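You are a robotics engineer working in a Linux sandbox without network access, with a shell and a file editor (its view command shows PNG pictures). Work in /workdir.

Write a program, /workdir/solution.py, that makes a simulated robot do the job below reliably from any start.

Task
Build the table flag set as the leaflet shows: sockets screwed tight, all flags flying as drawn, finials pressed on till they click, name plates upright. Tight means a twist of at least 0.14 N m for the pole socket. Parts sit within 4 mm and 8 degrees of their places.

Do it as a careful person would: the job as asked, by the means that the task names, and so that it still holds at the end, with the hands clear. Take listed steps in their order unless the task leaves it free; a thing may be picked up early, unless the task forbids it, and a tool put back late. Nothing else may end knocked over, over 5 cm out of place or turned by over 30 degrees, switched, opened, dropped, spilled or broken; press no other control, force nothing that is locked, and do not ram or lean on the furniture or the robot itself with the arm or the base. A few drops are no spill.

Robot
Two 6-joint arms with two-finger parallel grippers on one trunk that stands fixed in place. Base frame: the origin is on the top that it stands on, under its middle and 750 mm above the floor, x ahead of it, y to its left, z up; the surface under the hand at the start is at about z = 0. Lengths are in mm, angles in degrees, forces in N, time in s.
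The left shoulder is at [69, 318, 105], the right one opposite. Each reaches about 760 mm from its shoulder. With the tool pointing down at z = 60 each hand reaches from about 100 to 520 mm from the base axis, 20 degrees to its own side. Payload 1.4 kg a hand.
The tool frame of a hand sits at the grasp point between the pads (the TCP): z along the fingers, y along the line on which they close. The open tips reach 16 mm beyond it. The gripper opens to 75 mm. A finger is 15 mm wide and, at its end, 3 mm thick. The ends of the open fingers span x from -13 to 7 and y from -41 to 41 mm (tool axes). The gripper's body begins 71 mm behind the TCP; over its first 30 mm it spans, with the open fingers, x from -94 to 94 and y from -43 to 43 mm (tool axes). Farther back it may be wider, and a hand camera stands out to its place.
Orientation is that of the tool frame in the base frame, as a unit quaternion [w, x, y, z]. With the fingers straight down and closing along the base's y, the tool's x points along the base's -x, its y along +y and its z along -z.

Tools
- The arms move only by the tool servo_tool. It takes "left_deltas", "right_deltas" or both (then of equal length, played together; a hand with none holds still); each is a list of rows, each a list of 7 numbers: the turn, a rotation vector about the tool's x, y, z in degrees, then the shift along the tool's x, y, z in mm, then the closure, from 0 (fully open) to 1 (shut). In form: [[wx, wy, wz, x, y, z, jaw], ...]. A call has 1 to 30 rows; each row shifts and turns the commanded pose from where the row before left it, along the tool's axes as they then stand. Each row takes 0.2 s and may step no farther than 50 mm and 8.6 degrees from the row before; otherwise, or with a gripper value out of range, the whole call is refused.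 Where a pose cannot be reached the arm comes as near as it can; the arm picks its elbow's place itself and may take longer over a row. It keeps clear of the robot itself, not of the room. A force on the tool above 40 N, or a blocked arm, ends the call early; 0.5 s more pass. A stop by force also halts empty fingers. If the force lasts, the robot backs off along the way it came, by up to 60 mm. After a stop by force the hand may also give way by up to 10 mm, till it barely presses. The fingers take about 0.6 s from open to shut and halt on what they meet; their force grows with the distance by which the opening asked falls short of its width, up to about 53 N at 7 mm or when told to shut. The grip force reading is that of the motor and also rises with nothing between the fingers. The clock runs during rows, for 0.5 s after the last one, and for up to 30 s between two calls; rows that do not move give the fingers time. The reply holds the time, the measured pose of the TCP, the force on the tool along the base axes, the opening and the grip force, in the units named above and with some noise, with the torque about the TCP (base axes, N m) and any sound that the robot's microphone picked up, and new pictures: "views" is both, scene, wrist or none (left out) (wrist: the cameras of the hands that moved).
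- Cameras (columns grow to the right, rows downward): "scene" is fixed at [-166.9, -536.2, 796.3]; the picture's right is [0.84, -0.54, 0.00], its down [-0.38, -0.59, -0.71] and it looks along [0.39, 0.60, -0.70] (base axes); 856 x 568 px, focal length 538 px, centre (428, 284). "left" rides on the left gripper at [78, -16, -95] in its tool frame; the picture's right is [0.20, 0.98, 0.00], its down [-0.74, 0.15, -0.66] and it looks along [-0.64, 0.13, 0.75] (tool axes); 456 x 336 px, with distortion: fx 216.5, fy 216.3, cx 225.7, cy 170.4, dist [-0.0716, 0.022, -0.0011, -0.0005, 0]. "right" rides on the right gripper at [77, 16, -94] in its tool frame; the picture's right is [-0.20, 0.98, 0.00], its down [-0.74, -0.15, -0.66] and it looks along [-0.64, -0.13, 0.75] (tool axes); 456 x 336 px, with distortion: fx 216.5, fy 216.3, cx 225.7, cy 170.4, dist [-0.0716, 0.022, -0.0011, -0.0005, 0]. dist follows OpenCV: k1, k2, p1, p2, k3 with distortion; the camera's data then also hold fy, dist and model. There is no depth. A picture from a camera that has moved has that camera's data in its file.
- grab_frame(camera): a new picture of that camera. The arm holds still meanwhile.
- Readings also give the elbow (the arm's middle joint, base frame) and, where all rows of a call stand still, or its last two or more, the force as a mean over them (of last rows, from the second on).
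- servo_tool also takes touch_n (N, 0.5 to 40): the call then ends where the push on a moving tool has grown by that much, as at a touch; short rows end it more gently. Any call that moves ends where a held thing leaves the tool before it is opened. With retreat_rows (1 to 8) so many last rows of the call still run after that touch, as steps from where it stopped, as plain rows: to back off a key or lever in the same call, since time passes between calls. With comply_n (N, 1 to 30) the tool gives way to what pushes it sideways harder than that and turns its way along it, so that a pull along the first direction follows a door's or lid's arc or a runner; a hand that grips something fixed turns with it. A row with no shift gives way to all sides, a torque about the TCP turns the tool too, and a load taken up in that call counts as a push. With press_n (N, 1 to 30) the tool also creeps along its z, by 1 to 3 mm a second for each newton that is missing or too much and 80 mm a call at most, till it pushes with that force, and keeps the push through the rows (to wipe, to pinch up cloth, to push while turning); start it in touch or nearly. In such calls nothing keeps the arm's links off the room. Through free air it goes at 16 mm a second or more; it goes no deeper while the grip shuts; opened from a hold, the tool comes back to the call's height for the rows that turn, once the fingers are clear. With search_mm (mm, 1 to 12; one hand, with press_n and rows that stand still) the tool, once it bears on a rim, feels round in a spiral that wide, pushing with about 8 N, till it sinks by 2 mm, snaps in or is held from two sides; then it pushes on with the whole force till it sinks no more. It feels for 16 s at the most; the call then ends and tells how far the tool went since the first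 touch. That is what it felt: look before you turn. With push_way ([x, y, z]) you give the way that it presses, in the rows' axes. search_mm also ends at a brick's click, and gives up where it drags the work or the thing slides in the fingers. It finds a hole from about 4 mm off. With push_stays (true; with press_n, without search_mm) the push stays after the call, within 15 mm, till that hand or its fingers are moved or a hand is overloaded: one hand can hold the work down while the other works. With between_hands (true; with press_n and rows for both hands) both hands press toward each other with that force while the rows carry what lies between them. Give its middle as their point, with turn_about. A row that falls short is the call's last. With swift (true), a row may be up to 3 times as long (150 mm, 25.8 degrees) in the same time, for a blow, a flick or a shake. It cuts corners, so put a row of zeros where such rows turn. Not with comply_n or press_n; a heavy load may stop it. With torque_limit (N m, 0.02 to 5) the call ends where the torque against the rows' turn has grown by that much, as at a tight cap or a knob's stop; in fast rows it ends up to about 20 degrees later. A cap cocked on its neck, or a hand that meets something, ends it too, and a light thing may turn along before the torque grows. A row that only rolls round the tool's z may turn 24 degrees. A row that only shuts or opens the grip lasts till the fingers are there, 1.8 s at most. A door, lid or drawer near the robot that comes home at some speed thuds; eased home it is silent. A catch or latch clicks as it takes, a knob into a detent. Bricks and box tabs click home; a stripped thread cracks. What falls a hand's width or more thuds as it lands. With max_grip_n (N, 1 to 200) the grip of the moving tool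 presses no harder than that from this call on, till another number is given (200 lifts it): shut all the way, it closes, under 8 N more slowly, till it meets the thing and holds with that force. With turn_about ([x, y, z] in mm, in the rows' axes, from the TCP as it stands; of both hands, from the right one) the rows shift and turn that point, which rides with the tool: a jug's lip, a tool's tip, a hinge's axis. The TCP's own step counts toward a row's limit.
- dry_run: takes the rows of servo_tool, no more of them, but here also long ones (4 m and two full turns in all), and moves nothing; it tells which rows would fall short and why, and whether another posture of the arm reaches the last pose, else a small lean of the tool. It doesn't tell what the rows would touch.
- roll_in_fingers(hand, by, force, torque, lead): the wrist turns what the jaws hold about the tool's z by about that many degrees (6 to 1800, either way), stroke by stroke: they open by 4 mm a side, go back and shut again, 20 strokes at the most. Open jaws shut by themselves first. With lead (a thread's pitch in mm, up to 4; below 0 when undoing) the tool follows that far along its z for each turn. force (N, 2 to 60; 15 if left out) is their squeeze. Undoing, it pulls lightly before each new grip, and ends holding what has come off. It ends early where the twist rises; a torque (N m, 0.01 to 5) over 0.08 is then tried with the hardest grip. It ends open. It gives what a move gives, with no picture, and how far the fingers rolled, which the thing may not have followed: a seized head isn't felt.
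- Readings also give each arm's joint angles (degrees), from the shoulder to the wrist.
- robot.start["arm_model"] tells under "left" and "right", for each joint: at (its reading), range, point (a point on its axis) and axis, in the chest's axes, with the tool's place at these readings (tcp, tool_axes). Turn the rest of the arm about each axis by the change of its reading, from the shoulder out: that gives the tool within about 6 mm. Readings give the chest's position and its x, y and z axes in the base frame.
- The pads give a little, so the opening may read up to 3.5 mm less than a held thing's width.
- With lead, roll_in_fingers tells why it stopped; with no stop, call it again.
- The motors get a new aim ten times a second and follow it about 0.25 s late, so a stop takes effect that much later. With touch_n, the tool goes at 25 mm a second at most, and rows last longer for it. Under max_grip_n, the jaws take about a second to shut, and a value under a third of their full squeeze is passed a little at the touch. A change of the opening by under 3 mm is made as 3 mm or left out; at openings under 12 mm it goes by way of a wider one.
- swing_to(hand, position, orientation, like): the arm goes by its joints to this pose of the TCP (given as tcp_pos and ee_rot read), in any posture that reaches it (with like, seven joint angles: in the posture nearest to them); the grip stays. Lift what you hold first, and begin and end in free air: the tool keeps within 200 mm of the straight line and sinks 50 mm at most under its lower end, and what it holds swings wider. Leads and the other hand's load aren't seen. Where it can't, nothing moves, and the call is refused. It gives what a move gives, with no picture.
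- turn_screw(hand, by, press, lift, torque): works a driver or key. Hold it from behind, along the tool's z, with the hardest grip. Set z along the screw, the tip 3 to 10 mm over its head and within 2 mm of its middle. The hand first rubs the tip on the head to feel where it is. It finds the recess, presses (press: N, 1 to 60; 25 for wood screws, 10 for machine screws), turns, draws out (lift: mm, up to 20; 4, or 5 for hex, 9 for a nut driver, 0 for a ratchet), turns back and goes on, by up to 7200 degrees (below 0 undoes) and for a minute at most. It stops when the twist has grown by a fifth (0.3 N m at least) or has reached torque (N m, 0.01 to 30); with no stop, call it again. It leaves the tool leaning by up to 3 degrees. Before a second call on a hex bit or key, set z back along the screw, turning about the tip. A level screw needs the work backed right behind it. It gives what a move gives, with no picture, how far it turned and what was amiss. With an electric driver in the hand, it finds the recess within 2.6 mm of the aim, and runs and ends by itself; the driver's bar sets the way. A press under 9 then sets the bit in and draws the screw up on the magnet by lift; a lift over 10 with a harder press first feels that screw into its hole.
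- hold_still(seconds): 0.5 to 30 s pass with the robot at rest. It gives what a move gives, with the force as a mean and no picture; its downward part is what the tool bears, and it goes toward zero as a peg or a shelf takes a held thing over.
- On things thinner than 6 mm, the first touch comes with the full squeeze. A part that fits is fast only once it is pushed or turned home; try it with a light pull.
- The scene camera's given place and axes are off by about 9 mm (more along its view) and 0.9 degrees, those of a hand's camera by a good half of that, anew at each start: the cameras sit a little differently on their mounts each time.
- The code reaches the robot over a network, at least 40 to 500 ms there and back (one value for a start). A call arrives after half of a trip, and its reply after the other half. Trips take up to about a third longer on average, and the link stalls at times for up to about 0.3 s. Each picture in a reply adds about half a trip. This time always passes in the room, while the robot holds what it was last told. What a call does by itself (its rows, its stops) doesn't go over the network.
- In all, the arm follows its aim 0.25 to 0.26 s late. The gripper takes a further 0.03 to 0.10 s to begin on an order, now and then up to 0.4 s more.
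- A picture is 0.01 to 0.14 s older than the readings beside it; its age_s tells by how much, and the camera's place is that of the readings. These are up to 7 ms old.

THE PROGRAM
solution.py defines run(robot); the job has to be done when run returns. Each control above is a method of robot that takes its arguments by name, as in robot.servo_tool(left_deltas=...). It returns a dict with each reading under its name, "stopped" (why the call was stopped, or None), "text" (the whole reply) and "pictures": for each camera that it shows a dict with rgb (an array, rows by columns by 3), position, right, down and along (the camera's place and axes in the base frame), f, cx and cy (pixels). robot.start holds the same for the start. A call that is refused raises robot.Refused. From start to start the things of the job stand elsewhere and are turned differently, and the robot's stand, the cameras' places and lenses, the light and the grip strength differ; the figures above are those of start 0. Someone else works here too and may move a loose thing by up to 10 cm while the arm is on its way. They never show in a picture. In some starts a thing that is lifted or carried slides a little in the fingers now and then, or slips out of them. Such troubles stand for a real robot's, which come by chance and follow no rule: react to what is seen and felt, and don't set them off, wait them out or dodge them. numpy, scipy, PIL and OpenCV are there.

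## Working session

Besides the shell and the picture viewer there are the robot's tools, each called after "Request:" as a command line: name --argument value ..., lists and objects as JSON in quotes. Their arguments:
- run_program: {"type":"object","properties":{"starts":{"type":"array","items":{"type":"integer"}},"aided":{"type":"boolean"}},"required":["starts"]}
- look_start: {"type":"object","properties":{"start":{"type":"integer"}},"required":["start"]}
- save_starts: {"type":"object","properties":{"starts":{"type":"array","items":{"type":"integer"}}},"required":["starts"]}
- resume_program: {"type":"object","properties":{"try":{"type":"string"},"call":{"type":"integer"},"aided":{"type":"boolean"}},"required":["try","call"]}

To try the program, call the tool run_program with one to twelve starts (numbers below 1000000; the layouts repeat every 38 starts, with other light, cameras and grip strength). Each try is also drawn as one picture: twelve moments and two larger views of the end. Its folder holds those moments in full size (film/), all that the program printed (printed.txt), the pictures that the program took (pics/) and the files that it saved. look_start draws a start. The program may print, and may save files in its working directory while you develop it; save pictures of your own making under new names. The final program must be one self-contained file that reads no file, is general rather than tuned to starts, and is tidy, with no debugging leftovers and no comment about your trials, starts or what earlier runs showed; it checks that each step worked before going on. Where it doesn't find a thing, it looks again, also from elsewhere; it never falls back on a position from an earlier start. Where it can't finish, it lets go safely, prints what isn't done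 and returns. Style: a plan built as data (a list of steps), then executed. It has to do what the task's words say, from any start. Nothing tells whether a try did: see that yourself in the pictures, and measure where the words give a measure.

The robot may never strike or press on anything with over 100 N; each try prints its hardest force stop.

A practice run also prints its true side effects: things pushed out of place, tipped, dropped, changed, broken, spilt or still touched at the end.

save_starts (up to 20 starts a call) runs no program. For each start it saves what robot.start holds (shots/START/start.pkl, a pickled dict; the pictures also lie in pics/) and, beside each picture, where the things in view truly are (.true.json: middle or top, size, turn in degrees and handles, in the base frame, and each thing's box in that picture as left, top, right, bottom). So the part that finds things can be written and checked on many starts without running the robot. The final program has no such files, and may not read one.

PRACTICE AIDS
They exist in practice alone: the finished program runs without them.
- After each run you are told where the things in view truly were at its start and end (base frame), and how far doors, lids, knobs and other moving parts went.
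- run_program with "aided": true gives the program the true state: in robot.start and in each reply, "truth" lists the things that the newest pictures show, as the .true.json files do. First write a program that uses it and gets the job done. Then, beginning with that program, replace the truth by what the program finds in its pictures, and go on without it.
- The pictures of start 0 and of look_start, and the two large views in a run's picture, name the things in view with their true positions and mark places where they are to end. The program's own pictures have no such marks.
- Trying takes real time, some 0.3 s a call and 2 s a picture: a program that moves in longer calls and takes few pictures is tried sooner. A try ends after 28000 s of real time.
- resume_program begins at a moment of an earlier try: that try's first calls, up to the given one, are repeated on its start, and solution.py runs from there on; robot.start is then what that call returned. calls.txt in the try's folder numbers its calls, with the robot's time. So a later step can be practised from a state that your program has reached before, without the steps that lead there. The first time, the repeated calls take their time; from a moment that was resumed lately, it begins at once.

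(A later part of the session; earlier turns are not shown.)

```bash
cd /workdir; python - <<'E'
import re
s=open('src/h_parts.py').read()
old=s[s.index('BASE_TOP, STUD_TOP, SLOT_TOP'):s.index('SLAB = box')]
new='''BASE_TOP, STUD_TOP, SLOT_TOP, BOARD_TOP, HOLDER_TOP = 22.0, 33.0, 30.0, 8.0, 34.0
STUDS = ((-135, 18), (-30, 18), (75, 18))
SLOTS = ((-95, -30), (110, -30))
HOLDERS = ((-60, 70), (0, 70), (60, 70))
RACKS = ((0, -90), (0, -55))
PLINTH = Solid([(x * (164.7 - short), y * (44.4 - narrow), z) for x in (1, -1) for y in (1, -1) for z, short, narrow in
                ((0, 0.6, 0.6), (0.6, 0, 0.6), (0.6, 0.6, 0), (19.2, 0, 1.8), (19.2, 1.8, 0), (21, 1.8, 1.8))], "mahogany")
BASE = Kind("base", [PLINTH] + [lathe([(21, 2.6), (33.5, 2.6)], "steel", at) for at in STUDS]
            + [box((x - 48.6, x + 48.6), (y - 6.7, y + 6.7), *layer) for x, y in SLOTS for layer in (((21, 29.6),), ((29.65, 29.7), "brass"))],
            ("mahogany", "brass"), rims=[box((x - 46.1, x + 46.1), (y - 3.5, y + 3.5), (29.75, 29.8), "rim") for x, y in SLOTS])
'''
s=s.replace(old,new); open('src/h_parts.py','w').write(s)
E
python sm.py 033_start41 | cut -c1-900; grep -n "== ck" runs/033_start41/printed.txt | sed -n 1,14p; awk '/stand the China pole/ && !s {s=1} s' runs/033_start41/printed.txt | grep -v "line up" | cut -c1-170 | head -60
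```

```text
033_start41  [0 loorou0] [62@137 finpar0] [65@178 scrChisoctig0] !130 the socket doesn't screw onto its stud
  [132@358 scroffsoctig0] [213@620 scrGersoctig0] [323@936 scrChisoctig1] [380@1121 staChipolsoc0] [409@1185 staoffpolsoc0] !431 the base has moved ? !488 not every base is to be seen
  [488@1398 staoffpolsoc1] !491 the base has moved slid ? !550 not every base is to be seen
  [550@1586 staoffpolsoc2] slid !561 the pole sticks on its way down ? !615 not every base is to be seen
  [615@1769 staoffpolsoc3] !626 the pole sticks on its way down ? !685 not every base is to be seen
  [685@1962 staoffpolsoc4] !685 the left arm finds no free way slid ? !745 not every base is to be seen
  [745@2132 staoffpolsoc5] [758@2162 staGerpolsoc0] !774 the fingers missed the pole (24.1) ? !835 not every base is to be seen
  [835@2396 staGerpolsoc1] ? !895 not every pole is to be seen ? !952 not every base is to be seen
  [952@2726 staGerpolsoc2] ? !1006 not every pole is to be seen ? !1061 not every base is to be seen
  [1061@3023 staGerpolsoc3] ? !1120 not every pole is to be seen ? !1177 not every base is to be seen
  [1177@3354 staGerpolsoc4] !1193 the fingers missed the pole (24.1) ? !1251 not every base is to be seen
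  [1251@3563 staGerpolsoc5] !1266 the fingers missed the pole (24.1) ? !1322 not every base is to be seen
  [1251@3563 end] ? !1380 not every base is to be seen | ['end clock 3917.2 cpu 154 calls 1381']
3:== ck 62 clock 137 cpu 10 next 0 find the parts
5:== ck 65 clock 178 cpu 34 next 0 screw the China socket tight
38:== ck 132 clock 358 cpu 42 next 0 screw the office socket tight
70:== ck 213 clock 620 cpu 46 next 0 screw the Germany socket tight
113:== ck 323 clock 936 cpu 54 next 0 screw the China socket tight
132:== ck 380 clock 1121 cpu 55 next 0 stand the China pole in its socket
153:== ck 409 clock 1185 cpu 57 next 0 stand the office pole in its socket
172:== ck 488 clock 1398 cpu 66 next 0 stand the office pole in its socket
186:== ck 550 clock 1586 cpu 74 next 0 stand the office pole in its socket
206:== ck 615 clock 1769 cpu 84 next 0 stand the office pole in its socket
225:== ck 685 clock 1962 cpu 92 next 0 stand the office pole in its socket
237:== ck 745 clock 2132 cpu 102 next 0 stand the office pole in its socket
252:== ck 758 clock 2162 cpu 102 next 0 stand the Germany pole in its socket
267:== ck 835 clock 2396 cpu 110 next 0 stand the Germany pole in its socket
== ck 380 clock 1121 cpu 55 next 0 stand the China pole in its socket
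## stand the China pole in its socket 0
    pole scores 0.97 0.97 (known 0.97 0.97), 0.4 mm from where it was, lean 0
    move: left cost 0.5 w 7.7 grasp at [ 0.42  1.57 62.47] tilt 40 goal [384.07 -73.5   37.41] lean 0
    confirmed 0.77 0.77 [ 0.32 -0.43  0.05 -0.12 -0.1  -1.38]
    pick miss [ 1.39 -0.59 -1.11 -0.12  0.01 -0.53]
    in hand: width 6.6 support 0.83 n 86 [-0.36  0.05  0.06  0.02  0.08 -0.08] [0.1  0.14 0.13 0.1  0.05 0.96]
    move: left cost 0.3 w 7.7 grasp at [ 0.31  0.99 59.94] tilt 40 goal [384.07 -73.5   37.41] lean 0
    in hand: width 6.6 support 0.84 n 86 [-0.16 -0.26  0.82  0.04  0.01  0.32] [0.1  0.14 0.13 0.1  0.06 0.94]
    base seen 0.34 0.93 [-0.79  0.1  -2.13] [-0.05  0.03 -0.13]
    in hand: width 6.6 support 0.84 n 86 [-0.06  0.07  0.06  0.06  0.02 -0.22] [0.1  0.14 0.12 0.1  0.06 0.93]
    base seen 0.34 0.87 [ 0.51 -0.03 -0.01] [-0.01 -0.    0.  ]
    peck [0. 0.] above [ 0.33 -0.49 -0.73] reached [  0.05  -0.15 -16.98] [  0.05  -0.15 -16.98] [ 1.6 -4.1  0.6]
    lower 6.293526840767306 [0. 0. 0. 0. 0. 0.] [ 1.6 -4.1  0.6] 45.1 6.6
    lower -0.9459345496803664 [ 0.09  0.23 -7.28  0.04 -1.29 -0.07] [ 0.7 -5.6  4.7] 45.4 6.6
    base seen 0.56 0.90 [-0.58 -1.07  1.86] [-0.01  0.04  0.04]
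    seat support 0.80
    in seat? pole -0.0258399677211969 [ 0.79 -0.24 -0.08]
== ck 409 clock 1185 cpu 57 next 0 stand the office pole in its socket
## stand the office pole in its socket 0
    pole scores 0.73 0.73 (known 0.73 0.73), 2.2 mm from where it was, lean 2
    move: left cost 0.3 w 7.7 grasp at [-2.36  1.36 62.09] tilt 50 goal [ 281.69 -101.37   37.18] lean 0
    confirmed 0.55 0.55 [-0.53 -0.49  0.15 -0.13  0.07 -0.12]
    pick miss [ 1.4  -1.91 -3.33 -3.38 -0.58  1.84]
    in hand: width 7.3 support 0.48 n 105 [ 0.66  0.26 -0.23  0.1  -0.5   0.02] [0.18 0.15 0.14 0.11 0.15 0.95]
    move: left cost 0.3 w 7.7 grasp at [-0.73  0.71 58.93] tilt 49 goal [ 281.69 -101.37   37.18] lean 0
    in hand: width 7.0 support 0.46 n 105 [ 0.12 -0.21  0.72  0.41  0.46  0.09] [0.17 0.17 0.13 0.11 0.13 0.96]
    base seen 0.06 0.30 [-1.85 -0.2  -0.93] [ 0.01  0.   -0.14]
TROUBLE at call 431 []
stand the office pole in its socket: the base has moved
    in hand: width 7.0 support 0.52 n 104 [ 0.64  0.01  0.33  0.17 -0.15 -0.1 ] [0.17 0.15 0.12 0.1  0.12 0.96]
    base scores 0.07 0.48 (known 0.07 0.48), 0.7 mm from where it was, lean 0
    base scores 0.06 0.37 (known 0.06 0.37), 0.8 mm from where it was, lean 1
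the base is not where it was
TROUBLE at call 488 []
find the base: not every base is to be seen
== ck 488 clock 1398 cpu 66 next 0 stand the office pole in its socket
## stand the office pole in its socket 1
    move: left cost 0.3 w 7.7 grasp at [-0.16  0.09 57.91] tilt 49 goal [ 281.69 -101.37   37.18] lean 0
    in hand: width 7.0 support 0.38 n 106 [-1.32 -0.54 -0.95 -0.76  0.17 -0.18] [0.18 0.16 0.13 0.11 0.14 0.95]
    base seen 0.05 0.27 [ 0.76 -0.45 -1.3 ] [ 0.03 -0.03  0.13]
TROUBLE at call 491 []
stand the office pole in its socket: the base has moved
the pole has slid in the fingers (0.35)
    in hand: width 7.0 support 0.51 n 91 [-4.12  0.77  1.97  0.22 30.49  0.13] [0.2  0.18 0.72 0.52 0.29 0.84]
    base scores 0.06 0.33 (known 0.06 0.33), 1.4 mm from where it was, lean 0
    base scores 0.06 0.40 (known 0.06 0.40), 1.6 mm from where it was, lean 0
the base is not where it was
TROUBLE at call 550 []
find the base: not every base is to be seen
== ck 550 clock 1586 cpu 74 next 0 stand the office pole in its socket
## stand the office pole in its socket 2
    move: left cost 0.8 w 7.7 grasp at [-1.91  1.44 60.4 ] tilt 18 goal [ 281.69 -101.37   37.18] lean 0
the pole has slid in the fingers (0.52)
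    in hand: width 7.0 support 0.71 n 90 [ 2.36  0.   -4.14  0.27 -9.51  0.15] [0.17 0.15 0.18 0.21 0.14 0.96]
    base seen 0.26 0.74 [-0.06  0.22  0.38] [ 0.02 -0.06  0.05]
    in hand: width 7.0 support 0.83 n 93 [-0.73  0.25  1.02  0.37  0.01  0.1 ] [0.15 0.12 0.17 0.1  0.14 0.95]
    base seen 0.31 0.74 [-0.38 -0.28  0.47] [ 0.01 -0.04  0.02]
    peck [0. 0.] above [ 0.07 -0.54  2.69] reached [-0.17 -2.78 -6.53] [-0.17 -2.78 -6.53] [ 0.9 -5.1  3.8]
    lower 19.504753422820137 [0. 0. 0. 0. 0. 0.] [ 0.9 -5.1  3.8] 32.6 7.0
```

```bash
cd /workdir; python build.py; cat > t31.py <<'E'
from vv import *
import sys
run=sys.argv[1]; cs=[c for c in calls(run) if int(sys.argv[2])<=c<=int(sys.argv[3])]
n=int(sys.argv[4]) if len(sys.argv)>4 else 8
cs=cs[::max(1,len(cs)//n)][:n]; ims=[]
for c in cs:
    v=vload(run,c); im=np.ascontiguousarray(v.rgb[...,::-1])
    for t in v.things:
        if t.kind in(BASE,POLE,SOCKET,FINIAL,*FLAGS,*PLATES):
            for u in trace(t.kind.solids,t.pose,v,()).pixels[::2]: cv2.circle(im,(int(u[0]),int(u[1])),0,(0,255,0),-1)
    im=cv2.resize(im[::-1,::-1],None,fx=.62,fy=.62,interpolation=cv2.INTER_AREA); cv2.putText(im,f'{c} {v.side}',(3,12),0,.45,(255,255,0),1); ims.append(im)
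cv2.imwrite('v/a.png',mont(ims,4))
E
python t31.py 033_start41 398 440
```

```text
(no output)
```

View /workdir/v/a.png

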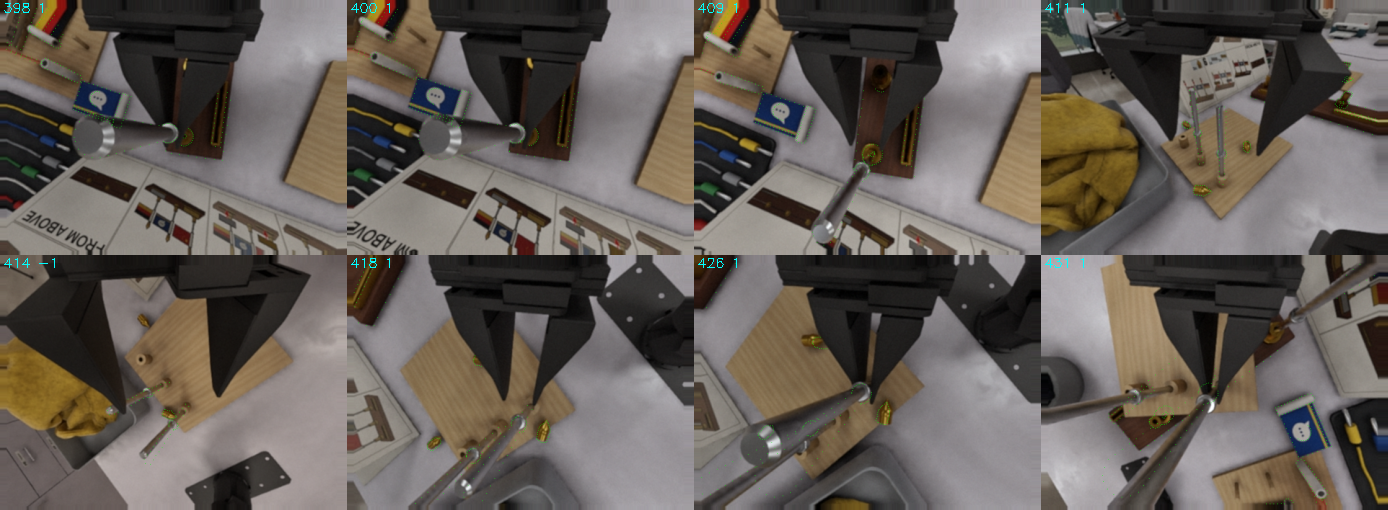

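```bash
cd /workdir; python - <<'E'
from cl import *; from tt import *
show('033_start41',[388,389,390,391,392,393,394,395,419,420,421,422,423,424,425,426,427,428,431])
print([ (t['name']) for t in truth_at('033_start41',418)])
track('033_start41','board',380,560); track('033_start41','tray',380,560)
E
```

```text
033_start41 388 servo left 24 jaw 0.68 {} t 1145.7 z 92.6 w 24.8 g 0.1 F [-0.2, -0.2, 2.2]  
033_start41 389 servo left 1 jaw 0.68 {'views': 'wrist'} t 1146.6 z 92.5 w 24.8 g 0.1 F [0.1, 0.4, 2.0]  
033_start41 390 servo left 5 jaw 0.68 {} t 1148.4 z 76.3 w 24.8 g 0.1 F [1.2, -2.3, -0.3]  
033_start41 391 servo left 9 jaw 0.68 {} t 1150.8 z 68.9 w 24.8 g 0.0 F [1.9, -2.1, 0.6]  
033_start41 392 servo left 9 jaw 0.68 {} t 1153.3 z 69.9 w 24.8 g 0.0 F [0.8, -2.2, 1.2]  
033_start41 393 servo left 4 jaw 0.68 {} t 1154.8 z 62.0 w 24.8 g 0.1 F [0.4, -1.2, 0.9]  
033_start41 394 servo left 2 jaw 1.0 {'max_grip_n': 30} t 1156.5 z 60.7 w 6.6 g 45.6 F [0.3, -0.8, 1.3]  
033_start41 395 servo left 7 jaw 1.0 {} t 1158.6 z 99.3 w 6.6 g 44.7 F [-1.0, 1.6, -3.8]  
033_start41 419 servo left 4 jaw 0.68 {} t 1219.0 z 72.7 w 23.8 g 0.1 F [-1.2, -2.2, -0.3]  
033_start41 420 servo left 9 jaw 0.68 {} t 1221.5 z 68.0 w 23.8 g 0.1 F [-1.5, -3.2, 0.7]  
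033_start41 421 servo left 9 jaw 0.68 {} t 1224.0 z 68.6 w 23.8 g 0.0 F [-1.7, -3.3, -0.3]  
033_start41 422 servo left 9 jaw 0.68 {} t 1226.6 z 69.0 w 23.8 g 0.0 F [-2.6, -2.0, 1.0]  
033_start41 423 servo left 5 jaw 0.68 {} t 1228.3 z 60.1 w 23.8 g 0.1 F [-0.9, -3.9, 1.2]  
033_start41 424 servo left 2 jaw 1.0 {'max_grip_n': 30} t 1230.0 z 60.1 w 7.0 g 33.2 F [-1.8, -4.0, -0.1]  
033_start41 425 servo left 7 jaw 1.0 {} t 1232.1 z 86.8 w 7.3 g 33.4 F [-1.0, -0.1, -9.5]  
033_start41 426 servo left 1 jaw 1.0 {'views': 'wrist'} t 1233.0 z 86.8 w 7.3 g 33.5 F [-0.5, -0.3, -9.1]  
033_start41 427 servo left 30 jaw 1.0 {} t 1240.4 z 174.2 w 7.0 g 32.5 F [-3.9, 5.1, -1.1]  
033_start41 428 servo left 10 jaw 1.0 {} t 1243.1 z 188.2 w 7.3 g 35.2 F [-4.9, 4.0, -0.5]  
033_start41 431 servo left 1 jaw 1.0 {'views': 'wrist'} t 1246.6 z 151.4 w 7.0 g 33.1 F [4.4, 0.4, 2.1]  
['flag set base', 'flag pole', 'chinese table flag', 'flag pole', 'office flag', 'flag pole', 'german table flag', 'china name plate', 'germany name plate', 'finial', 'pole socket', 'finial', 'pole socket', 'finial', 'pole board', 'shirt basket']
385 (298, 195, 18, -90, 0); 426 (298, 201, 37, -84, 5); 431 (261, -32, 71, 73, 8); 435 (194, -28, 54, 48, 14) (298, -395, 21, -90, 0); 438 (195, -28, 54, 47, 15); 443 (195, -28, 54, 47, 15) (298, -395, 21, -90, 0); 446 (195, -28, 54, 47, 15); 448 (298, -395, 21, -90, 0); 454 (195, -28, 54, 47, 15) (298, -395, 21, -90, 0); 466 (298, -395, 21, -90, 0); 477 (195, -28, 54, 47, 15) (298, -395, 21, -90, 0); 482 (195, -28, 54, 47, 15); 484 (328, 340, -223, -90, 0); 488 (298, -395, 21, -90, 0); 491 (195, -28, 54, 47, 15); 495 (195, -28, 54, 47, 15) (298, -395, 21, -90, 0); 497 (195, -28, 54, 47, 15); 503 (195, -28, 54, 47, 15) (298, -395, 21, -90, 0); 506 (195, -28, 54, 47, 15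); 509 (298, -395, 21, -90, 0); 513 (195, -28, 54, 47, 15) (298, -395, 21, -90, 0); 517 (179, -19, 53, 47, 21); 520 (179, -19, 53, 47, 21) (298, -395, 21, -90, 0); 531 (298, -395, 21, -90, 0); 535 (179, -19, 53, 47, 21); 
```

```bash
cd /workdir; sed -n 153,162p runs/033_start41/printed.txt | cut -c1-150; grep -h -A1 "pick miss" runs/03[0-3]*/printed.txt runs/02[5-9]*/printed.txt | grep "pick miss" | awk '{gsub(/[][]/," "); printf "%.1f %.1f %.1f | %.1f %.1f %.1f;  ", $3,$4,$5,$6,$7,$8}' | cut -c1-2500; cat > t32.py <<'E'
from vv import *
from cl import load
import pickle
run='033_start41'
v=vload(run,426)
print([(t.kind.name,t.pose[:3,3].round(0)) for t in v.things if length(t.pose[:3,3]-v.tool[:3,3])<120])
v0=vload(run,418)
tool=shift(z=-27)@v.tool
for t in v0.things:
    b=moved_balls(tool,gripper_balls(1,24)); d=t.distance(b[:,:3])-b[:,3]
    if d.min()<25: print(t.kind.name,d.min().round(1),gripper_balls(1,24)[d.argmin()])
L=load(run)
for n in range(418,427): print(n,L[n-1][2]['left_joint angles'],L[n-1][2]['left_wrist_torque'])
E
python t32.py
```

```text
== ck 409 clock 1185 cpu 57 next 0 stand the office pole in its socket
## stand the office pole in its socket 0
    pole scores 0.73 0.73 (known 0.73 0.73), 2.2 mm from where it was, lean 2
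    move: left cost 0.3 w 7.7 grasp at [-2.36  1.36 62.09] tilt 50 goal [ 281.69 -101.37   37.18] lean 0
    confirmed 0.55 0.55 [-0.53 -0.49  0.15 -0.13  0.07 -0.12]
      line up 0.4 [ 0.27 -1.64 -0.76] [-1.25  1.32  0.51  1.5  -0.96  0.45]
    pick miss [ 1.4  -1.91 -3.33 -3.38 -0.58  1.84]
    in hand: width 7.3 support 0.48 n 105 [ 0.66  0.26 -0.23  0.1  -0.5   0.02] [0.18 0.15 0.14 0.11 0.15 0.95]
    move: left cost 0.3 w 7.7 grasp at [-0.73  0.71 58.93] tilt 49 goal [ 281.69 -101.37   37.18] lean 0
    in hand: width 7.0 support 0.46 n 105 [ 0.12 -0.21  0.72  0.41  0.46  0.09] [0.17 0.17 0.13 0.11 0.13 0.96]
-1.9 1.4 2.4 | -0.5 0.3 0.2;  -0.6 0.1 0.5 | 0.0 0.2 0.2;  -0.1 0.7 5.9 | 0.2 0.1 0.4;  -0.4 0.2 -1.2 | 0.1 0.2 -0.1;  -1.5 -0.1 -1.8 | 0.1 0.5 0.0;  -1.4 -0.8 -0.2 | -0.1 0.1 -0.0;  -1.1 0.7 -1.4 | 0.2 -0.0 -0.3;  2.5 1.4 1.2 | 0.5 -0.2 -0.2;  -0.9 0.3 -0.4 | 0.1 0.1 -0.1;  1.0 -3.0 2.9 | -0.6 0.9 -0.7;  0.4 -0.8 1.0 | -0.1 0.1 -0.2;  -1.6 0.2 -0.6 | 0.2 0.6 -0.0;  -1.7 1.0 2.3 | 0.5 0.5 -0.2;  -1.1 -0.3 0.8 | -0.2 0.2 0.1;  -1.4 0.9 -0.8 | 0.2 0.4 -0.2;  2.2 0.5 -0.2 | -0.0 0.1 -0.1;  -0.4 -0.1 -0.4 | 0.0 0.1 0.1;  -1.6 -0.2 -0.1 | 0.1 0.1 0.1;  -2.9 2.8 -2.5 | 0.4 0.3 -0.1;  -0.8 -1.2 -0.3 | -0.1 -0.1 -0.0;  1.4 -0.6 -1.1 | -0.1 0.0 -0.5;  1.4 -1.9 -3.3 | -3.4 -0.6 1.8;  -2.1 0.9 1.1 | 0.2 0.4 0.2;  -0.2 0.2 -0.6 | 0.2 0.0 -0.1;  -0.1 0.0 -1.3 | -0.1 0.2 0.0;  -0.9 -1.2 -1.4 | -0.3 0.0 0.0;  -0.2 0.9 -1.2 | -0.1 -0.1 -0.2;  1.5 -0.3 0.6 | -0.3 -0.2 0.1;  -0.2 -0.0 0.1 | -0.1 -0.1 -0.1;  1.5 -3.2 3.0 | -0.2 0.6 -1.0;  -0.7 0.3 -0.8 | 0.0 0.0 -0.1;  0.0 0.5 -0.1 | 0.1 0.2 0.1;  -0.2 -0.5 -1.9 | -0.2 0.3 0.3;  0.6 0.0 -3.2 | 0.1 0.2 -0.1;  -0.8 -0.4 -1.1 | -0.1 0.1 0.1;  -1.0 -0.2 -0.4 | -0.4 0.1 -0.1;  -0.4 -0.0 -0.5 | 0.1 0.1 -0.1;  1.1 -4.5 5.9 | -0.8 1.0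 -0.2;  -1.1 1.6 -1.0 | 0.1 0.2 0.2;  -0.1 -0.2 -0.2 | 0.1 -0.1 -0.1;  -0.6 -0.6 -1.9 | -0.4 0.1 0.2;  0.1 0.8 0.9 | 0.1 0.0 0.1;  -0.5 -0.6 0.4 | 0.1 0.2 -0.3;  -1.1 0.7 -0.9 | 0.3 0.2 0.0;  -0.2 -0.6 -0.9 | -0.3 0.2 0.1;  -1.7 -1.2 -1.0 | -0.3 0.2 0.0;  -2.7 -0.5 -0.5 | -0.4 0.5 0.2;  -2.1 -0.2 -3.2 | -0.4 0.2 -0.1;  -1.5 0.3 -0.8 | -0.2 0.1 0.3;  2.3 -1.2 -1.3 | -0.3 -0.0 -0.0;  -0.5 0.9 -1.2 | 0.0 0.2 0.1;  -0.2 -0.2 -2.2 | -0.3 0.1 -0.1;  -0.2 -1.0 -1.4 | -0.1 0.3 -0.2;  1.1 -3.0 1.1 | -0.1 -0.1 -0.6;  -1.6 -1.2 -0.8 | 0.0 0.2 -0.3;  -0.3 0.2 0.6 | 0.1 -0.0 0.2;  1.4 3.9 6.2 | 0.0 -0.1 0.5;  -0.9 2.4 3.0 | 0.2 0.4 0.5;  -0.3 -0.5 2.0 | -0.1 0.1 0.2;  1.3 3.0 1.1 | 0.7 -0.1 0.2;  -1.4 -2.7 -0.6 | -0.5 0.5 0.1;  0.5 -1.5 2.6 | -0.3 0.1 0.0;  -4.8 -1.1 3.4 | -0.1 0.3 -0.2;  -1.7 0.1 3.3 | 0.0 0.2 -0.0;  0.1 0.2 0.8 | -0.2 0.1 0.1;  0.2 -0.5 1.9 | -0.5 0.1 0.2;  -0.9 -1.8 -2.0 | -0.5 -0.0 0.1;  -1.4 0.3 -0.8 | -0.1 0.0 0.2;  
[('pole', array([220., 267.,  33.])), ('pole', array([287., 274.,   7.])), ('finial', array([245., 315.,  15.]))]
pole board 15.6 [ -5.31 -13.47  14.3    1.47]
pole 1.8 [ 3.6  14.27  5.    2.27]
418 [75.7, -10.9, 0.0, 142.0, 71.3, 127.4, -48.7] [-0.09, 0.04, 0.08]
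419 [70.7, -11.5, 0.0, 146.1, 64.4, 129.4, -54.8] [-0.06, 0.04, 0.07]
420 [68.5, -12.3, 0.0, 147.5, 61.5, 130.0, -57.1] [0.0, 0.02, 0.08]
421 [69.7, -11.1, 0.0, 148.1, 62.7, 130.9, -57.7] [0.0, 0.04, 0.07]
422 [69.9, -11.1, 0.0, 148.0, 62.9, 130.8, -57.5] [0.02, 0.07, 0.06]
423 [66.1, -12.1, 0.0, 149.8, 57.7, 131.1, -60.6] [0.0, -0.02, 0.04]
424 [65.9, -12.1, 0.0, 150.1, 58.1, 131.1, -61.3] [0.09, 0.03, 0.07]
425 [64.5, -19.0, 0.0, 144.7, 68.5, 126.7, -63.5] [0.28, 0.21, -0.03]
426 [64.5, -19.0, 0.0, 144.7, 68.5, 126.7, -63.5] [0.32, 0.23, 0.0]
```

```bash
cd /workdir; grep -n "JOINT_LOW\s*[,=]" src/*.py | head -3; cat > lag.py <<'E'
from S import *
from cl import load
import sys
np.set_printoptions(precision=1,suppress=True,linewidth=170)
def lags(run):
    L=load(run); cmd={}; out=[]
    for n,(name,k,r) in enumerate(L,1):
        for h,side in SIDES.items():
            root=shift(60,300*side); a=r.get(h+'_joint angles')
            if a is None: continue
            m=-side; read=np.array([m*a[0],a[1],a[3],a[4],m*(a[5]-90),m*a[6]])
            if name=='swing_to' and k['hand']==h:
                q=k['orientation']; cmd[h]=pose(Rotation.from_quat(np.roll(q,-1)).as_matrix(),k['position'])
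            elif h+'_deltas' in k and h in cmd:
                for row in k[h+'_deltas']: cmd[h]=cmd[h]@twist(np.r_[row[3:6],row[:3]])
                if r['stopped']: del cmd[h]; continue
                aim=solve_joints(root,cmd[h],np.eye(4)) if False else None
                out.append((n,h,cmd[h].copy(),read,r))
    return out
if __name__=='__main__':
    for n,h,c,read,r in lags(sys.argv[1]):
        if int(sys.argv[2])<=n<=int(sys.argv[3]):
            root=shift(60,300*SIDES[h]); print(n,h[0],read,offset(links(root,read)[6],c),[l for l in r['text'].split('\n') if not l.startswith(('left','right','chest','clock'))])
E
python lag.py 033_start41 410 427
```

```text
src/a_geometry.py:110:JOINT_LOW = np.array([-148, -88, 2, -88, -82, -118.0])
src/f_arm.py:66:        return np.nan_to_num(np.minimum(read - JOINT_LOW, JOINT_HIGH - read).min(-1), nan=-99)
410 l [ -6.6 -26.2 112.5  84.6   5.9  45.5] [ 5.3  1.9  0.1  0.4 -0.8 -1.7] []
411 l [ -6.6 -26.2 112.5  84.6   5.9  45.5] [ 5.3  1.9  0.1  0.4 -0.8 -1.7] []
412 l [ 29.9 -24.8  85.6  66.3   3.6   1. ] [ 1.4 -2.3 -7.2 -0.6  0.9 -1.9] []
413 r [ 49.6  55.8  34.   72.6 -50.3  80.9] [ 2.4 -4.7  2.  -0.3 -0.4 -0.4] []
414 r [ 49.6  55.7  34.1  72.6 -50.3  80.9] [ 2.2 -4.9  2.4 -0.3 -0.4 -0.4] []
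415 r [-30.9 -25.6  85.5  70.8   2.6   1.6] [ 3.1  1.5 -0.2  0.5 -0.1  0.4] []
416 l [-75.2 -11.1 141.6  71.1 -37.   48.7] [ 2.1 -6.2 -2.4 -6.3 -0.5  3. ] []
417 l [-75.8 -10.9 142.   71.3 -37.4  48.7] [ 2.  -6.3 -2.5 -6.3 -0.7  2.8] []
418 l [-75.7 -10.9 142.   71.3 -37.4  48.7] [ 2.1 -6.  -2.5 -6.3 -0.7  2.9] []
419 l [-70.7 -11.5 146.1  64.4 -39.4  54.8] [ 1.3 -6.3 -1.2 -5.2 -0.4  2.3] []
420 l [-68.5 -12.3 147.5  61.5 -40.   57.1] [ 1.  -5.4 -1.3 -4.6 -0.4  2.5] []
421 l [-69.7 -11.1 148.1  62.7 -40.9  57.7] [ 0.9 -5.1 -2.3 -4.3 -0.3  2.2] []
422 l [-69.9 -11.1 148.   62.9 -40.8  57.5] [ 0.5 -5.6 -2.2 -4.6 -0.3  2.3] []
423 l [-66.1 -12.1 149.8  57.7 -41.1  60.6] [ 0.8 -5.9 -1.8 -4.9 -0.5  2.4] []
424 l [-65.9 -12.1 150.1  58.1 -41.1  61.3] [ 0.2 -3.2 -2.  -3.9  0.1  2.1] []
425 l [-64.5 -19.  144.7  68.5 -36.7  63.5] [ -8.8   3.2 -18.3  -2.7   4.8   1.7] []
426 l [-64.5 -19.  144.7  68.5 -36.7  63.5] [ -8.8   3.2 -18.3  -2.7   4.8   1.7] []
427 l [-42.9  10.4  95.7  41.8  27.3 -69.6] [10.6 19.8 10.8 -0.3 -0.3  3.1] []
```

```bash
cd /workdir; sed -n 105,150p src/a_geometry.py; cat > t33.py <<'E'
from lag import *
class A: pass
def selfgap(side,q):
    root=shift(60,300*side); fr=links(root,q); body=np.concatenate([moved_balls(fr[k],b) for k,b in enumerate(LINK_BALLS)])
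    hand=moved_balls(fr[6],gripper_balls(side,30)); d=length(hand[:,None,:3]-body[None,:12,:3])-hand[:,None,3]-body[None,:12,3]
    i,j=np.unravel_index(d.argmin(),d.shape); return d.min(),gripper_balls(side,30)[i,:3],j
for run in ['033_start4%d'%k for k in range(6)]:
    last=-9
    for n,h,c,read,r in lags(run):
        root=shift(60,300*SIDES[h]); o=offset(links(root,read)[6],c)
        if length(o[3:])>4 and n>last+6 and length(r[h+'_wrist_force'])<6:
            g=selfgap(SIDES[h],read); print(run[-2:],n,h[0],read.round(0),o.round(0),round(g[0]),g[1].round(0),g[2])
        if length(o[3:])>4: last=n
E
python t33.py | head -50
```

```text
SIDES = {"left": 1, "right": -1}
UPPER_ARM, FOREARM, ELBOW_STEP, WRIST = 264.0, 245.0, 60.0, 74.0
JOINT_AXES = (Z, Y, Y, Y, X, Z)
JOINT_STEPS = (shift(z=105), shift(x=20), shift(z=UPPER_ARM), shift(-ELBOW_STEP, 0, FOREARM), shift(z=WRIST), shift())
TOOL = shift(44, 0, 166.3)
JOINT_LOW = np.array([-148, -88, 2, -88, -82, -118.0])
JOINT_HIGH = np.array([148, 118, 175, 88, 82, 118.0])


def links(root, q, tool=TOOL):
    """The frames of the six links and of the tool, for joint angles q."""
    q, frames, T = np.asarray(q, float), [], root
    for k in range(6):
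        T = T @ JOINT_STEPS[k] @ turn(JOINT_AXES[k], q[..., k])
        frames.append(T)
    return np.stack(frames + [T @ tool], -3)


def solve_joints(root, goal, tool=TOOL):
    """The joint angles that give a tool pose, elbow up; NaN where it is too far."""
    T = inverse(root @ JOINT_STEPS[0]) @ goal @ inverse(tool)
    swing = np.arctan2(T[..., 1, 3], T[..., 0, 3])
    T = turn(Z, -np.degrees(swing)) @ T
    pitch = (np.arctan2(T[..., 0, 2], T[..., 2, 2]) + 1) % (2 * np.pi) - 1
    out = T[..., 0, 3] - JOINT_STEPS[1][0, 3] - WRIST * np.sin(pitch)
    up = T[..., 2, 3] - WRIST * np.cos(pitch)
    a, b = UPPER_ARM, np.hypot(FOREARM, ELBOW_STEP)
    cosine = (out ** 2 + up ** 2 - a ** 2 - b ** 2) / (2 * a * b)
    bend = np.arccos(np.where(np.abs(cosine) < 0.985, cosine, np.nan))
    shoulder = np.arctan2(out, up) - np.arctan2(b * np.sin(bend), a + b * np.cos(bend))
    elbow = bend + np.arctan2(ELBOW_STEP, FOREARM)
    return np.degrees(np.stack([swing, shoulder, elbow, pitch - shoulder - elbow,
                                -np.arcsin(np.clip(T[..., 1, 2], -1, 1)), np.arctan2(T[..., 1, 0], T[..., 1, 1])], -1))


def joint_torques(frames, points, force):
    """The torques (N m) that a force at a point puts on the six joints."""
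    axes = np.stack([frames[..., k, :3, axis] for k, axis in enumerate(JOINT_AXES)], -2)
    return (np.cross(points[..., None, :] - frames[..., :6, :3, 3], force) * axes).sum(-1) / 1000


def weight_torques(q):
    frames = links(np.eye(4), q)
    masses = ((1, 1.3, (0, 0, 132)), (2, 0.95, (-30, 0, 122)), (3, 0.46, (0, 0, 37)), (4, 0.35, (0, 0, 0)), (5, 0.75, (5, 0, 65)))
    return sum(joint_torques(frames, carry(frames[..., link, :, :], [middle])[..., 0, :], -9.81 * mass * UP) * (np.arange(6) <= link)
               for link, mass, middle in masses)
40 1120 l [ -5.  16. 100.  71.  46.  56.] [ 78.  25.  41.   4. -23.   9.] 105 [ -44.    0. -165.] 11
41 160 r [  6.   4. 147.  19. -56. 106.] [ 4.  4. 14.  4. -1.  0.] 124 [ -44.    0. -165.] 2
41 416 l [-75. -11. 142.  71. -37.  49.] [ 2. -6. -2. -6. -0.  3.] 39 [-30. -31. -73.] 2
41 451 r [-40. -48. 134.  76.  -8.  44.] [  8. -17.  13.  -5.  -4.   7.] 25 [ -4. -25. -40.] 2
41 917 r [ 36. -36. 134.  78.  10.  76.] [ 40. -10.  -2.  -5.  -0. -23.] 25 [ -4. -25. -40.] 2
42 337 r [  69.   18.  128.   24.   61. -101.] [ 4.  2. 17.  1. -4. -1.] 111 [  88.   18. -107.] 11
45 242 r [ -7.   4. 148.  19. -57. 102.] [ 5.  2. 14.  4. -2.  0.] 116 [ -44.    0. -165.] 2
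```

```bash
cd /workdir; cat > x4.py <<'E'
import pickle,time
def run(robot):
    cell=Cell(robot)
    for arm in cell.arms: cell.rise(arm)
    for arm in cell.arms: cell.go(arm,mirrored(PARKED,arm.side)); arm.renew_aim()
    rng=np.random.default_rng(int(robot.start['left_tcp_pos'][0]*10)); out=[]; t0=time.time()
    while time.time()-t0<330:
        arm=cell.arms[rng.integers(2)]
        q=rng.uniform((-120,-70,95,-30,-80,-116),(120,45,174,87,80,116))
        if rng.random()<.6: q[3]=rng.uniform(50,87)
        T=links(arm.stated_root,q)[6]
        if T[2,3]<5 or T[2,Z]>0.4 or T[0,3]<-20: continue
        qs=np.linspace(arm.aim,q,31); tools=links(arm.stated_root,qs)[:,6]
        steps=untwist(inverse(tools[:-1])@tools[1:]); rows=[[*map(float,s[3:]),*map(float,s[:3]),0.6] for s in steps]
        try: r=robot.dry_run(**{arm.name+'_deltas':rows})
        except robot.Refused as e: print('refused',e); continue
        out.append((arm.side,qs,{k:v for k,v in r.items() if k!='pictures'}))
    pickle.dump(out,open('dry.pkl','wb')); print(len(out))
E
python build.py x4.py
```

```text
(no output)
```

Request:
run_program --starts '[0,1]'

```text
start 0: the program ran to its end; ended at 334 s after 1090 calls; force stops 0; side effects: none; picture: runs/034_start0/film.png
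truly, at the start (base frame, mm): flag set base middle [219.0, 100.0, 17.0], turned -174.0 degrees; flag pole middle [238.0, 465.0, 87.0], turned -90.0 degrees; chinese table flag middle [247.0, -346.0, 4.0], turned -171.0 degrees; flag pole middle [298.0, 465.0, 87.0], turned -90.0 degrees; office flag middle [239.0, -163.0, 12.0], turned -144.0 degrees; flag pole middle [358.0, 465.0, 87.0], turned -90.0 degrees; german table flag middle [376.0, -219.0, 12.0], turned 120.0 degrees; china name plate middle [298.0, -285.0, 25.0], turned 0.0 degrees; germany name plate middle [298.0, -250.0, 25.0], turned 0.0 degrees; pole socket middle [187.0, 399.0, 17.0], turned -153.0 degrees; finial middle [383.0, 323.0, 16.0], turned 55.0 degrees; pole socket middle [174.0, 508.0, 12.0], turned -162.0 degrees; finial middle [202.0, 450.0, 16.0], turned -22.0 degrees; pole socket middle [191.0, 294.0, 16.0], turned 174.0 degrees; finial middle [256.0, 432.0, 16.0], turned -6.0 degrees; yellow lead middle [453.0, -285.0, 7.0]
truly, at the end (base frame, mm): flag set base middle [219.0, 100.0, 17.0], turned -174.0 degrees; flag pole middle [238.0, 465.0, 87.0], turned -90.0 degrees; chinese table flag middle [247.0, -346.0, 4.0], turned -171.0 degrees; flag pole middle [298.0, 465.0, 87.0], turned -90.0 degrees; office flag middle [239.0, -163.0, 12.0], turned -144.0 degrees; flag pole middle [358.0, 465.0, 87.0], turned -90.0 degrees; german table flag middle [376.0, -219.0, 12.0], turned 120.0 degrees; china name plate middle [298.0, -285.0, 25.0], turned 0.0 degrees; germany name plate middle [298.0, -250.0, 25.0], turned 0.0 degrees; pole socket middle [187.0, 399.0, 17.0], turned -153.0 degrees; finial middle [383.0, 323.0, 16.0], turned 55.0 degrees; pole socket middle [174.0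, 508.0, 12.0], turned -162.0 degrees; finial middle [202.0, 450.0, 16.0], turned -22.0 degrees; pole socket middle [191.0, 294.0, 16.0], turned 174.0 degrees; finial middle [256.0, 432.0, 16.0], turned -6.0 degrees; pole board middle [298.0, 395.0, 18.0], turned -90.0 degrees
1081

start 1: the program ran to its end; ended at 276 s after 1566 calls; force stops 0; side effects: none; picture: runs/034_start1/film.png
truly, at the start (base frame, mm): flag set base middle [275.0, 12.0, 17.0], turned -11.0 degrees; flag pole middle [288.0, 365.0, 87.0], turned -90.0 degrees; chinese table flag middle [410.0, -263.0, 12.0], turned -45.0 degrees; flag pole middle [348.0, 365.0, 87.0], turned -90.0 degrees; office flag middle [252.0, -185.0, 9.0], turned -121.0 degrees; flag pole middle [408.0, 365.0, 87.0], turned -90.0 degrees; german table flag middle [348.0, -252.0, 37.0], turned -90.0 degrees; china name plate middle [348.0, -385.0, 25.0], turned 0.0 degrees; germany name plate middle [348.0, -350.0, 25.0], turned 0.0 degrees; pole socket middle [362.0, 282.0, 20.0], turned 97.0 degrees; finial middle [307.0, 431.0, 8.0], turned -62.0 degrees; pole socket middle [457.0, 192.0, 16.0], turned -7.0 degrees; finial middle [385.0, 207.0, 16.0], turned -125.0 degrees; pole socket middle [447.0, 260.0, 22.0], turned 57.0 degrees; finial middle [232.0, 227.0, 8.0], turned 34.0 degrees; pole board middle [348.0, 295.0, 18.0], turned -90.0 degrees
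truly, at the end (base frame, mm): flag set base middle [275.0, 12.0, 17.0], turned -11.0 degrees; flag pole middle [288.0, 365.0, 87.0], turned -90.0 degrees; chinese table flag middle [410.0, -263.0, 12.0], turned -45.0 degrees; flag pole middle [348.0, 365.0, 87.0], turned -90.0 degrees; office flag middle [252.0, -185.0, 9.0], turned -121.0 degrees; flag pole middle [408.0, 365.0, 87.0], turned -90.0 degrees; german table flag middle [348.0, -252.0, 37.0], turned -90.0 degrees; china name plate middle [348.0, -385.0, 25.0], turned 0.0 degrees; germany name plate middle [348.0, -350.0, 25.0], turned 0.0 degrees; pole socket middle [362.0, 282.0, 20.0], turned 97.0 degrees; finial middle [307.0, 431.0, 8.0], turned -62.0 degrees; pole socket middle [457.0, 192.0, 16.0], turned -7.0 degrees; finial middle [385.0, 207.0, 16.0], turned -125.0 degrees; pole socket middle [447.0, 260.0, 22.0], turned 57.0 degrees; flag board middle [348.0, -295.0, 21.0], turned -90.0 degrees; pole board middle [348.0, 295.0, 18.0], turned -90.0 degrees
1557
```

```bash
cd /workdir; python - <<'E'
import pickle,re,collections
D=sum([pickle.load(open(f'runs/034_start{k}/dry.pkl','rb')) for k in (0,1)],[])
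print(D[0][2].keys())
c=collections.Counter(re.sub(r'-?\d+\.?\d*','#',d[2]['text'])[:260] for d in D)
for k,v in c.most_common(9): print(v,repr(k))
for d in D:
    if 'itself' in d[2]['text'] or 'body' in d[2]['text']: print(d[1][-1].round(0),d[2]['text'][:900]); break
E
```

```text
dict_keys(['stopped', 'text', 'every row is in reach'])
1818 'every row is in reach'
36 "left hand would fall short: row #, #, #, #, #, #, #, # (row #: the arm would meet the robot's body; short by # mm and # degrees; no clear posture reaches the last pose from here)"
35 "right hand would fall short: row # (row #: the arm would meet the robot's body; short by # mm and # degrees; no clear posture reaches the last pose from here; it does with the tool turned by [#, #, #] degrees about the base axes)"
33 "right hand would fall short: row #, #, #, #, #, #, #, # (row #: the arm would meet the robot's body; short by # mm and # degrees; no clear posture reaches the last pose from here)"
32 "left hand would fall short: row #, #, #, #, #, #, #, #, # (row #: the arm would meet the robot's body; short by # mm and # degrees; no clear posture reaches the last pose from here)"
32 "left hand would fall short: row #, #, #, #, # (row #: the arm would meet the robot's body; short by # mm and # degrees; no clear posture reaches the last pose from here)"
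30 "right hand would fall short: row #, #, #, #, #, #, #, #, #, #, # (row #: the arm would meet the robot's body; short by # mm and # degrees; no clear posture reaches the last pose from here)"
29 "left hand would fall short: row #, #, #, #, #, #, # (row #: the arm would meet the robot's body; short by # mm and # degrees; no clear posture reaches the last pose from here)"
29 "right hand would fall short: row #, #, #, #, #, #, #, #, #, # (row #: the arm would meet the robot's body; short by # mm and # degrees; no clear posture reaches the last pose from here)"
[-15.  43. 168.  27.  71.  19.] right hand would fall short: row 22, 23, 24, 25, 26, 27, 28, 29, 30 (row 22: the arm would meet the robot's body; short by 11.0 mm and 3.0 degrees; no clear posture reaches the last pose from here)
```

```bash
cd /workdir; cat > t34.py <<'E'
from S import *
import pickle,re,collections
np.set_printoptions(precision=0,suppress=True,linewidth=170)
D=sum([pickle.load(open(f'runs/034_start{k}/dry.pkl','rb')) for k in (0,1)],[])
print(collections.Counter(m for d in D for m in re.findall(r'\(row \d+: ([^;]*);',d[2]['text'])))
Q=[];Y=[];S_=[]
for side,qs,r in D:
    m=re.search(r"\(row (\d+): the arm would meet the robot's body",r['text'])
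    if m: n=int(m[1]); Q+= [qs[n],qs[n-1],qs[max(n-3,0)]]; Y+=[1,0,0]; S_+=[side]*3
    elif r['text'].startswith('every'): Q+=[qs[30],qs[27]]; Y+=[0,0]; S_+=[side]*2
Q=np.array(Q);Y=np.array(Y);S_=np.array(S_); pickle.dump((Q,Y,S_),open('v/dryq.pkl','wb'))
G=[];W=[]
for q,side in zip(Q,S_):
    root=shift(60,300*side); fr=links(root,q); body=np.concatenate([moved_balls(fr[k],b) for k,b in enumerate(LINK_BALLS)])
    hb=gripper_balls(side,30); hand=moved_balls(fr[6],hb); d=length(hand[:,None,:3]-body[None,:12,:3])-hand[:,None,3]-body[None,:12,3]
    i,j=np.unravel_index(d.argmin(),d.shape); g2=gap_to_things(np.concatenate([hand,body[4:]])[None]+(0,0,0,0),[MAST,*FEET])[0]
    G.append(d.min()); W.append((*hb[i,:3],j,g2,*fr[6][:3,3]))
G=np.array(G);W=np.array(W)
print(np.percentile(G[Y==1],(0,5,25,50,75,90,95,99,100)),np.percentile(G[Y==0],(0,1,5,25)))
for k in np.flatnonzero(Y==1)[np.argsort(-G[Y==1])][:150:6]: print(S_[k],Q[k],round(G[k]),W[k])
E
python build.py; python t34.py
```

```text
Counter({"the arm would meet the robot's body": 816, "the arm can't take that pose from this posture": 2, 'the arm would meet the other arm': 2})
[-32. -19. -11.   5.  17.  42.  69. 114. 140.] [-28. -11.  -3.  25.]
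-1 [ 97.  26. 112.   2.  37.  -0.] 140 [ -44.    0. -165.   11.  -28.  104.  153.   13.]
1 [-98.  12. 116.  50. -64. -32.] 118 [  88.  -18. -107.    2.  -13.  160.   11.   91.]
1 [-76.   7. 118.  57.  44.  61.] 111 [  88.  -18. -107.    2.  -19.   36.   30.   57.]
-1 [101.  22. 103.  68.  38. -80.] 108 [ -44.    0. -165.   11.  -28.  136.   28.   89.]
-1 [ 67. -11. 134.  25. -48. -35.] 101 [  88.   18. -107.    2.    4.   71.    4.   90.]
1 [-110.   -7.  109.   84.  -19.  -50.] 92 [ -44.    0. -165.   11.   -1.   18.  118.  134.]
-1 [ 71.  11. 120.  63. -36.  13.] 74 [  88.   18. -107.    4.  -10.   29.  -70.   63.]
1 [-103.   -1.  112.   66.  -25.   -7.] 67 [  88.  -18. -107.    4.   -2.   71.   54.  108.]
-1 [102.  -4. 125.  77.  -8. -52.] 59 [   0.   21.  -21.    2.  -11.   40. -160.   71.]
-1 [-68.  -2. 132.  68.   0. -47.] 55 [  88.   18. -107.    3.   16.   79. -439.   37.]
1 [-102.   -8.  128.   70.  -51.   25.] 49 [  88.  -18. -107.    5.   -5.  166.  118.  141.]
-1 [ 16.  15. 152.  59. -65.  41.] 46 [ -44.    0. -130.    2.    0.  105. -118.   76.]
-1 [-66.   8. 131.  71.  -2.  36.] 45 [   4.  -16.   14.    0.   10.  134. -390.   32.]
1 [-25.   9. 137.  75.  32. -43.] 43 [ -4.  31. -73.   2.  26.  95. 158.  66.]
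-1 [ 90.  22. 141.  69.  49. -91.] 41 [ -82.   31.  -73.    2.  -14.  215. -171.   40.]
1 [-52. -16. 139.  66.  25. -35.] 39 [ -4.  31. -73.   2.  30.  61. 150.  70.]
-1 [ 65.  19. 136.  75.  46.  81.] 38 [  88.   18. -107.    0.  -14.  178. -256.   21.]
1 [-70.  17. 134.  83. -26.  47.] 37 [-31. -25. -40.   2.  19. 183. 260.  73.]
-1 [-81.  14. 127.  73.   2. -34.] 35 [  88.   18. -107.    4.    3.   51. -426.   29.]
1 [113. -40. 153.  52.   7. -85.] 34 [-30.  31. -73.   2.  22.  55. 471.  42.]
1 [-60.  14. 134.  73.  -3.  65.] 32 [ -5. -16.  14.   0.  -6. 148. 245.  17.]
1 [-103.  -35.  148.   53.  -14.  -63.] 31 [ -4.  31. -73.   2.  20.  28. 147.  38.]
-1 [  1.  16. 141.  69.  28. -35.] 30 [  -4.   31.  -73.    2.   -6.  134. -400.   36.]
-1 [106.  -3. 161.  41.  69. -91.] 29 [ -44.    0. -165.    2.   -1.  191. -134.   77.]
1 [ 64.  36. 127.  71. -64. -52.] 26 [  88.  -18. -107.    0.  -29.    2.  489.   20.]
```

```bash
cd /workdir; cat > t35.py <<'E'
from S import *
import pickle
from scipy.optimize import differential_evolution
np.set_printoptions(precision=0,suppress=True,linewidth=170)
Q,Y,S_=pickle.load(open('v/dryq.pkl','rb'))
FR=np.array([links(shift(60,300*s),q) for q,s in zip(Q,S_)])
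H=np.array([moved_balls(f[6],gripper_balls(s,30)) for f,s in zip(FR,S_)]); B=np.concatenate([moved_balls(FR[:,k],b) for k,b in enumerate(LINK_BALLS)],1)
own=gap_between(H,B[:,:12]); room=gap_to_things(np.concatenate([H,B[:,4:]],1),[MAST,*FEET])
nf=2*len(FINGER_BALLS)
ok=(room>4)&(own>8)
print(len(Y),ok.sum(),'missed',(ok&(Y==1)).sum())
for k in np.flatnonzero(ok&(Y==1))[::9]:
    ax=np.array([60,300*S_[k]]); r=length(H[k,:,:2]-ax)-H[k,:,3]; i=r.argmin()
    d=length(H[k,:,None,:3]-B[k,None,:12,:3])-H[k,:,None,3]-B[k,None,:12,3]; a,b=np.unravel_index(d.argmin(),d.shape)
    print(S_[k],Q[k],'own',round(own[k]),gripper_balls(S_[k],30)[a,:3],b,'room',round(room[k]),'r',round(r[i]),'z',H[k,i,2].round(),'tcp',FR[k,6,:3,3])
# share of postures that the robot refuses, by own gap
for lo in range(0,70,8): m=(room>12)&(own>=lo)&(own<lo+8); print(lo,m.sum(),Y[m].mean().round(2),end=' | ')
E
python t35.py
```

```text
6084 4418 missed 223
-1 [ 74.   1. 133.  69. -29. -65.] own 37 [  88.   18. -107.] 2 room 7 r 101 z 105.0 tcp [  52. -163.   30.]
-1 [-95. -32. 147.  55.  -4. -56.] own 30 [ -4.  31. -73.] 2 room 21 r 93 z 127.0 tcp [  22. -446.   39.]
1 [ 52. -56. 145.  67.  -0.  73.] own 16 [ -4. -31. -73.] 2 room 30 r 43 z 250.0 tcp [107. 432.  95.]
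1 [ 50. -29. 143.  77.  38. -16.] own 10 [ -4.  31. -73.] 2 room 30 r 48 z 217.0 tcp [184. 273. 106.]
1 [101.  -5. 144.  64.  38. -38.] own 36 [ -4.  31. -73.] 2 room 24 r 101 z 106.0 tcp [161. 420.  62.]
-1 [-69.  20. 134.  81. -23.  10.] own 19 [  88.   18. -107.] 5 room 10 r 76 z 63.0 tcp [ 150. -335.   66.]
-1 [ 86. -35. 133.  80.  -5. -48.] own 10 [  0.  21. -21.] 2 room 30 r 59 z 203.0 tcp [  83. -204.  104.]
1 [-11.  23. 131.  81.  25. -31.] own 44 [ -4.  25. -40.] 2 room 7 r 105 z 52.0 tcp [130. 194.  61.]
1 [-41.   6. 142.  71.  56. -54.] own 56 [-56.  31. -73.] 2 room 25 r 115 z 63.0 tcp [ 48. 102. 101.]
-1 [ 38. -54. 163.  12. -72. -15.] own 17 [  88.   18. -107.] 2 room 26 r 75 z 70.0 tcp [ 87. -84. 133.]
-1 [-102.  -31.  149.   70.  -56. -104.] own 21 [ -4.  31. -73.] 2 room 6 r 85 z 107.0 tcp [ 148. -432.   66.]
1 [-14.  -3. 136.  81.  30.  90.] own 23 [ -4. -25. -40.] 2 room 22 r 85 z 44.0 tcp [141. 234.  47.]
1 [  7. -23. 142.  68. -11.  43.] own 16 [ -4. -31. -73.] 2 room 30 r 71 z 179.0 tcp [154. 373.  57.]
-1 [-112.  -45.  164.   36.  -46.   77.] own 22 [ -44.    0. -165.] 2 room 26 r 76 z 157.0 tcp [ 148. -480.   75.]
1 [ 74. -58. 144.  68.  18. -39.] own 10 [ -4.  31. -73.] 2 room 12 r 38 z 255.0 tcp [164. 377. 107.]
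1 [ 54. -11. 136.  79.  16.  69.] own 14 [ -4. -25. -40.] 2 room 19 r 73 z 49.0 tcp [121. 372.  55.]
-1 [  4. -24. 136.  77.   3. -53.] own 15 [ -4.  25. -40.] 2 room 30 r 75 z 152.0 tcp [ 160. -337.   78.]
1 [ 10. -44. 140.  78. -16.  72.] own 17 [-50. -26. -54.] 2 room 30 r 63 z 255.0 tcp [142. 401. 107.]
-1 [-73. -45. 152.  59.   9.  99.] own 15 [-56. -31. -73.] 2 room 18 r 72 z 203.0 tcp [ 121. -440.   40.]
-1 [-20.  -8. 142.  81.  33. -39.] own 15 [-30.  31. -73.] 2 room 30 r 75 z 145.0 tcp [  77. -427.   97.]
-1 [ 52.  -1. 139.  79. -27.  28.] own 17 [ -6. -26. -54.] 2 room 30 r 80 z 129.0 tcp [  27. -191.   81.]
-1 [ 90. -46. 139.  75.  -9.  56.] own 20 [ -6. -26. -54.] 2 room 30 r 60 z 167.0 tcp [  -2. -195.  104.]
-1 [-28.  11. 135.  79. -16.  21.] own 13 [ -2. -23. -30.] 2 room 27 r 68 z 57.0 tcp [ 146. -276.   63.]
1 [ 39. -30. 146.  69.  10. -73.] own 9 [-30.  31. -73.] 2 room 30 r 75 z 119.0 tcp [183. 308.  52.]
1 [ 29. -25. 135.  79.  13. -42.] own 19 [ -4.  25. -40.] 2 room 30 r 73 z 160.0 tcp [172. 287.  93.]
0 285 0.21 | 8 376 0.32 | 16 317 0.13 | 24 199 0.05 | 32 234 0.04 | 40 239 0.04 | 48 195 0.02 | 56 206 0.0 | 64 167 0.0 | 
```

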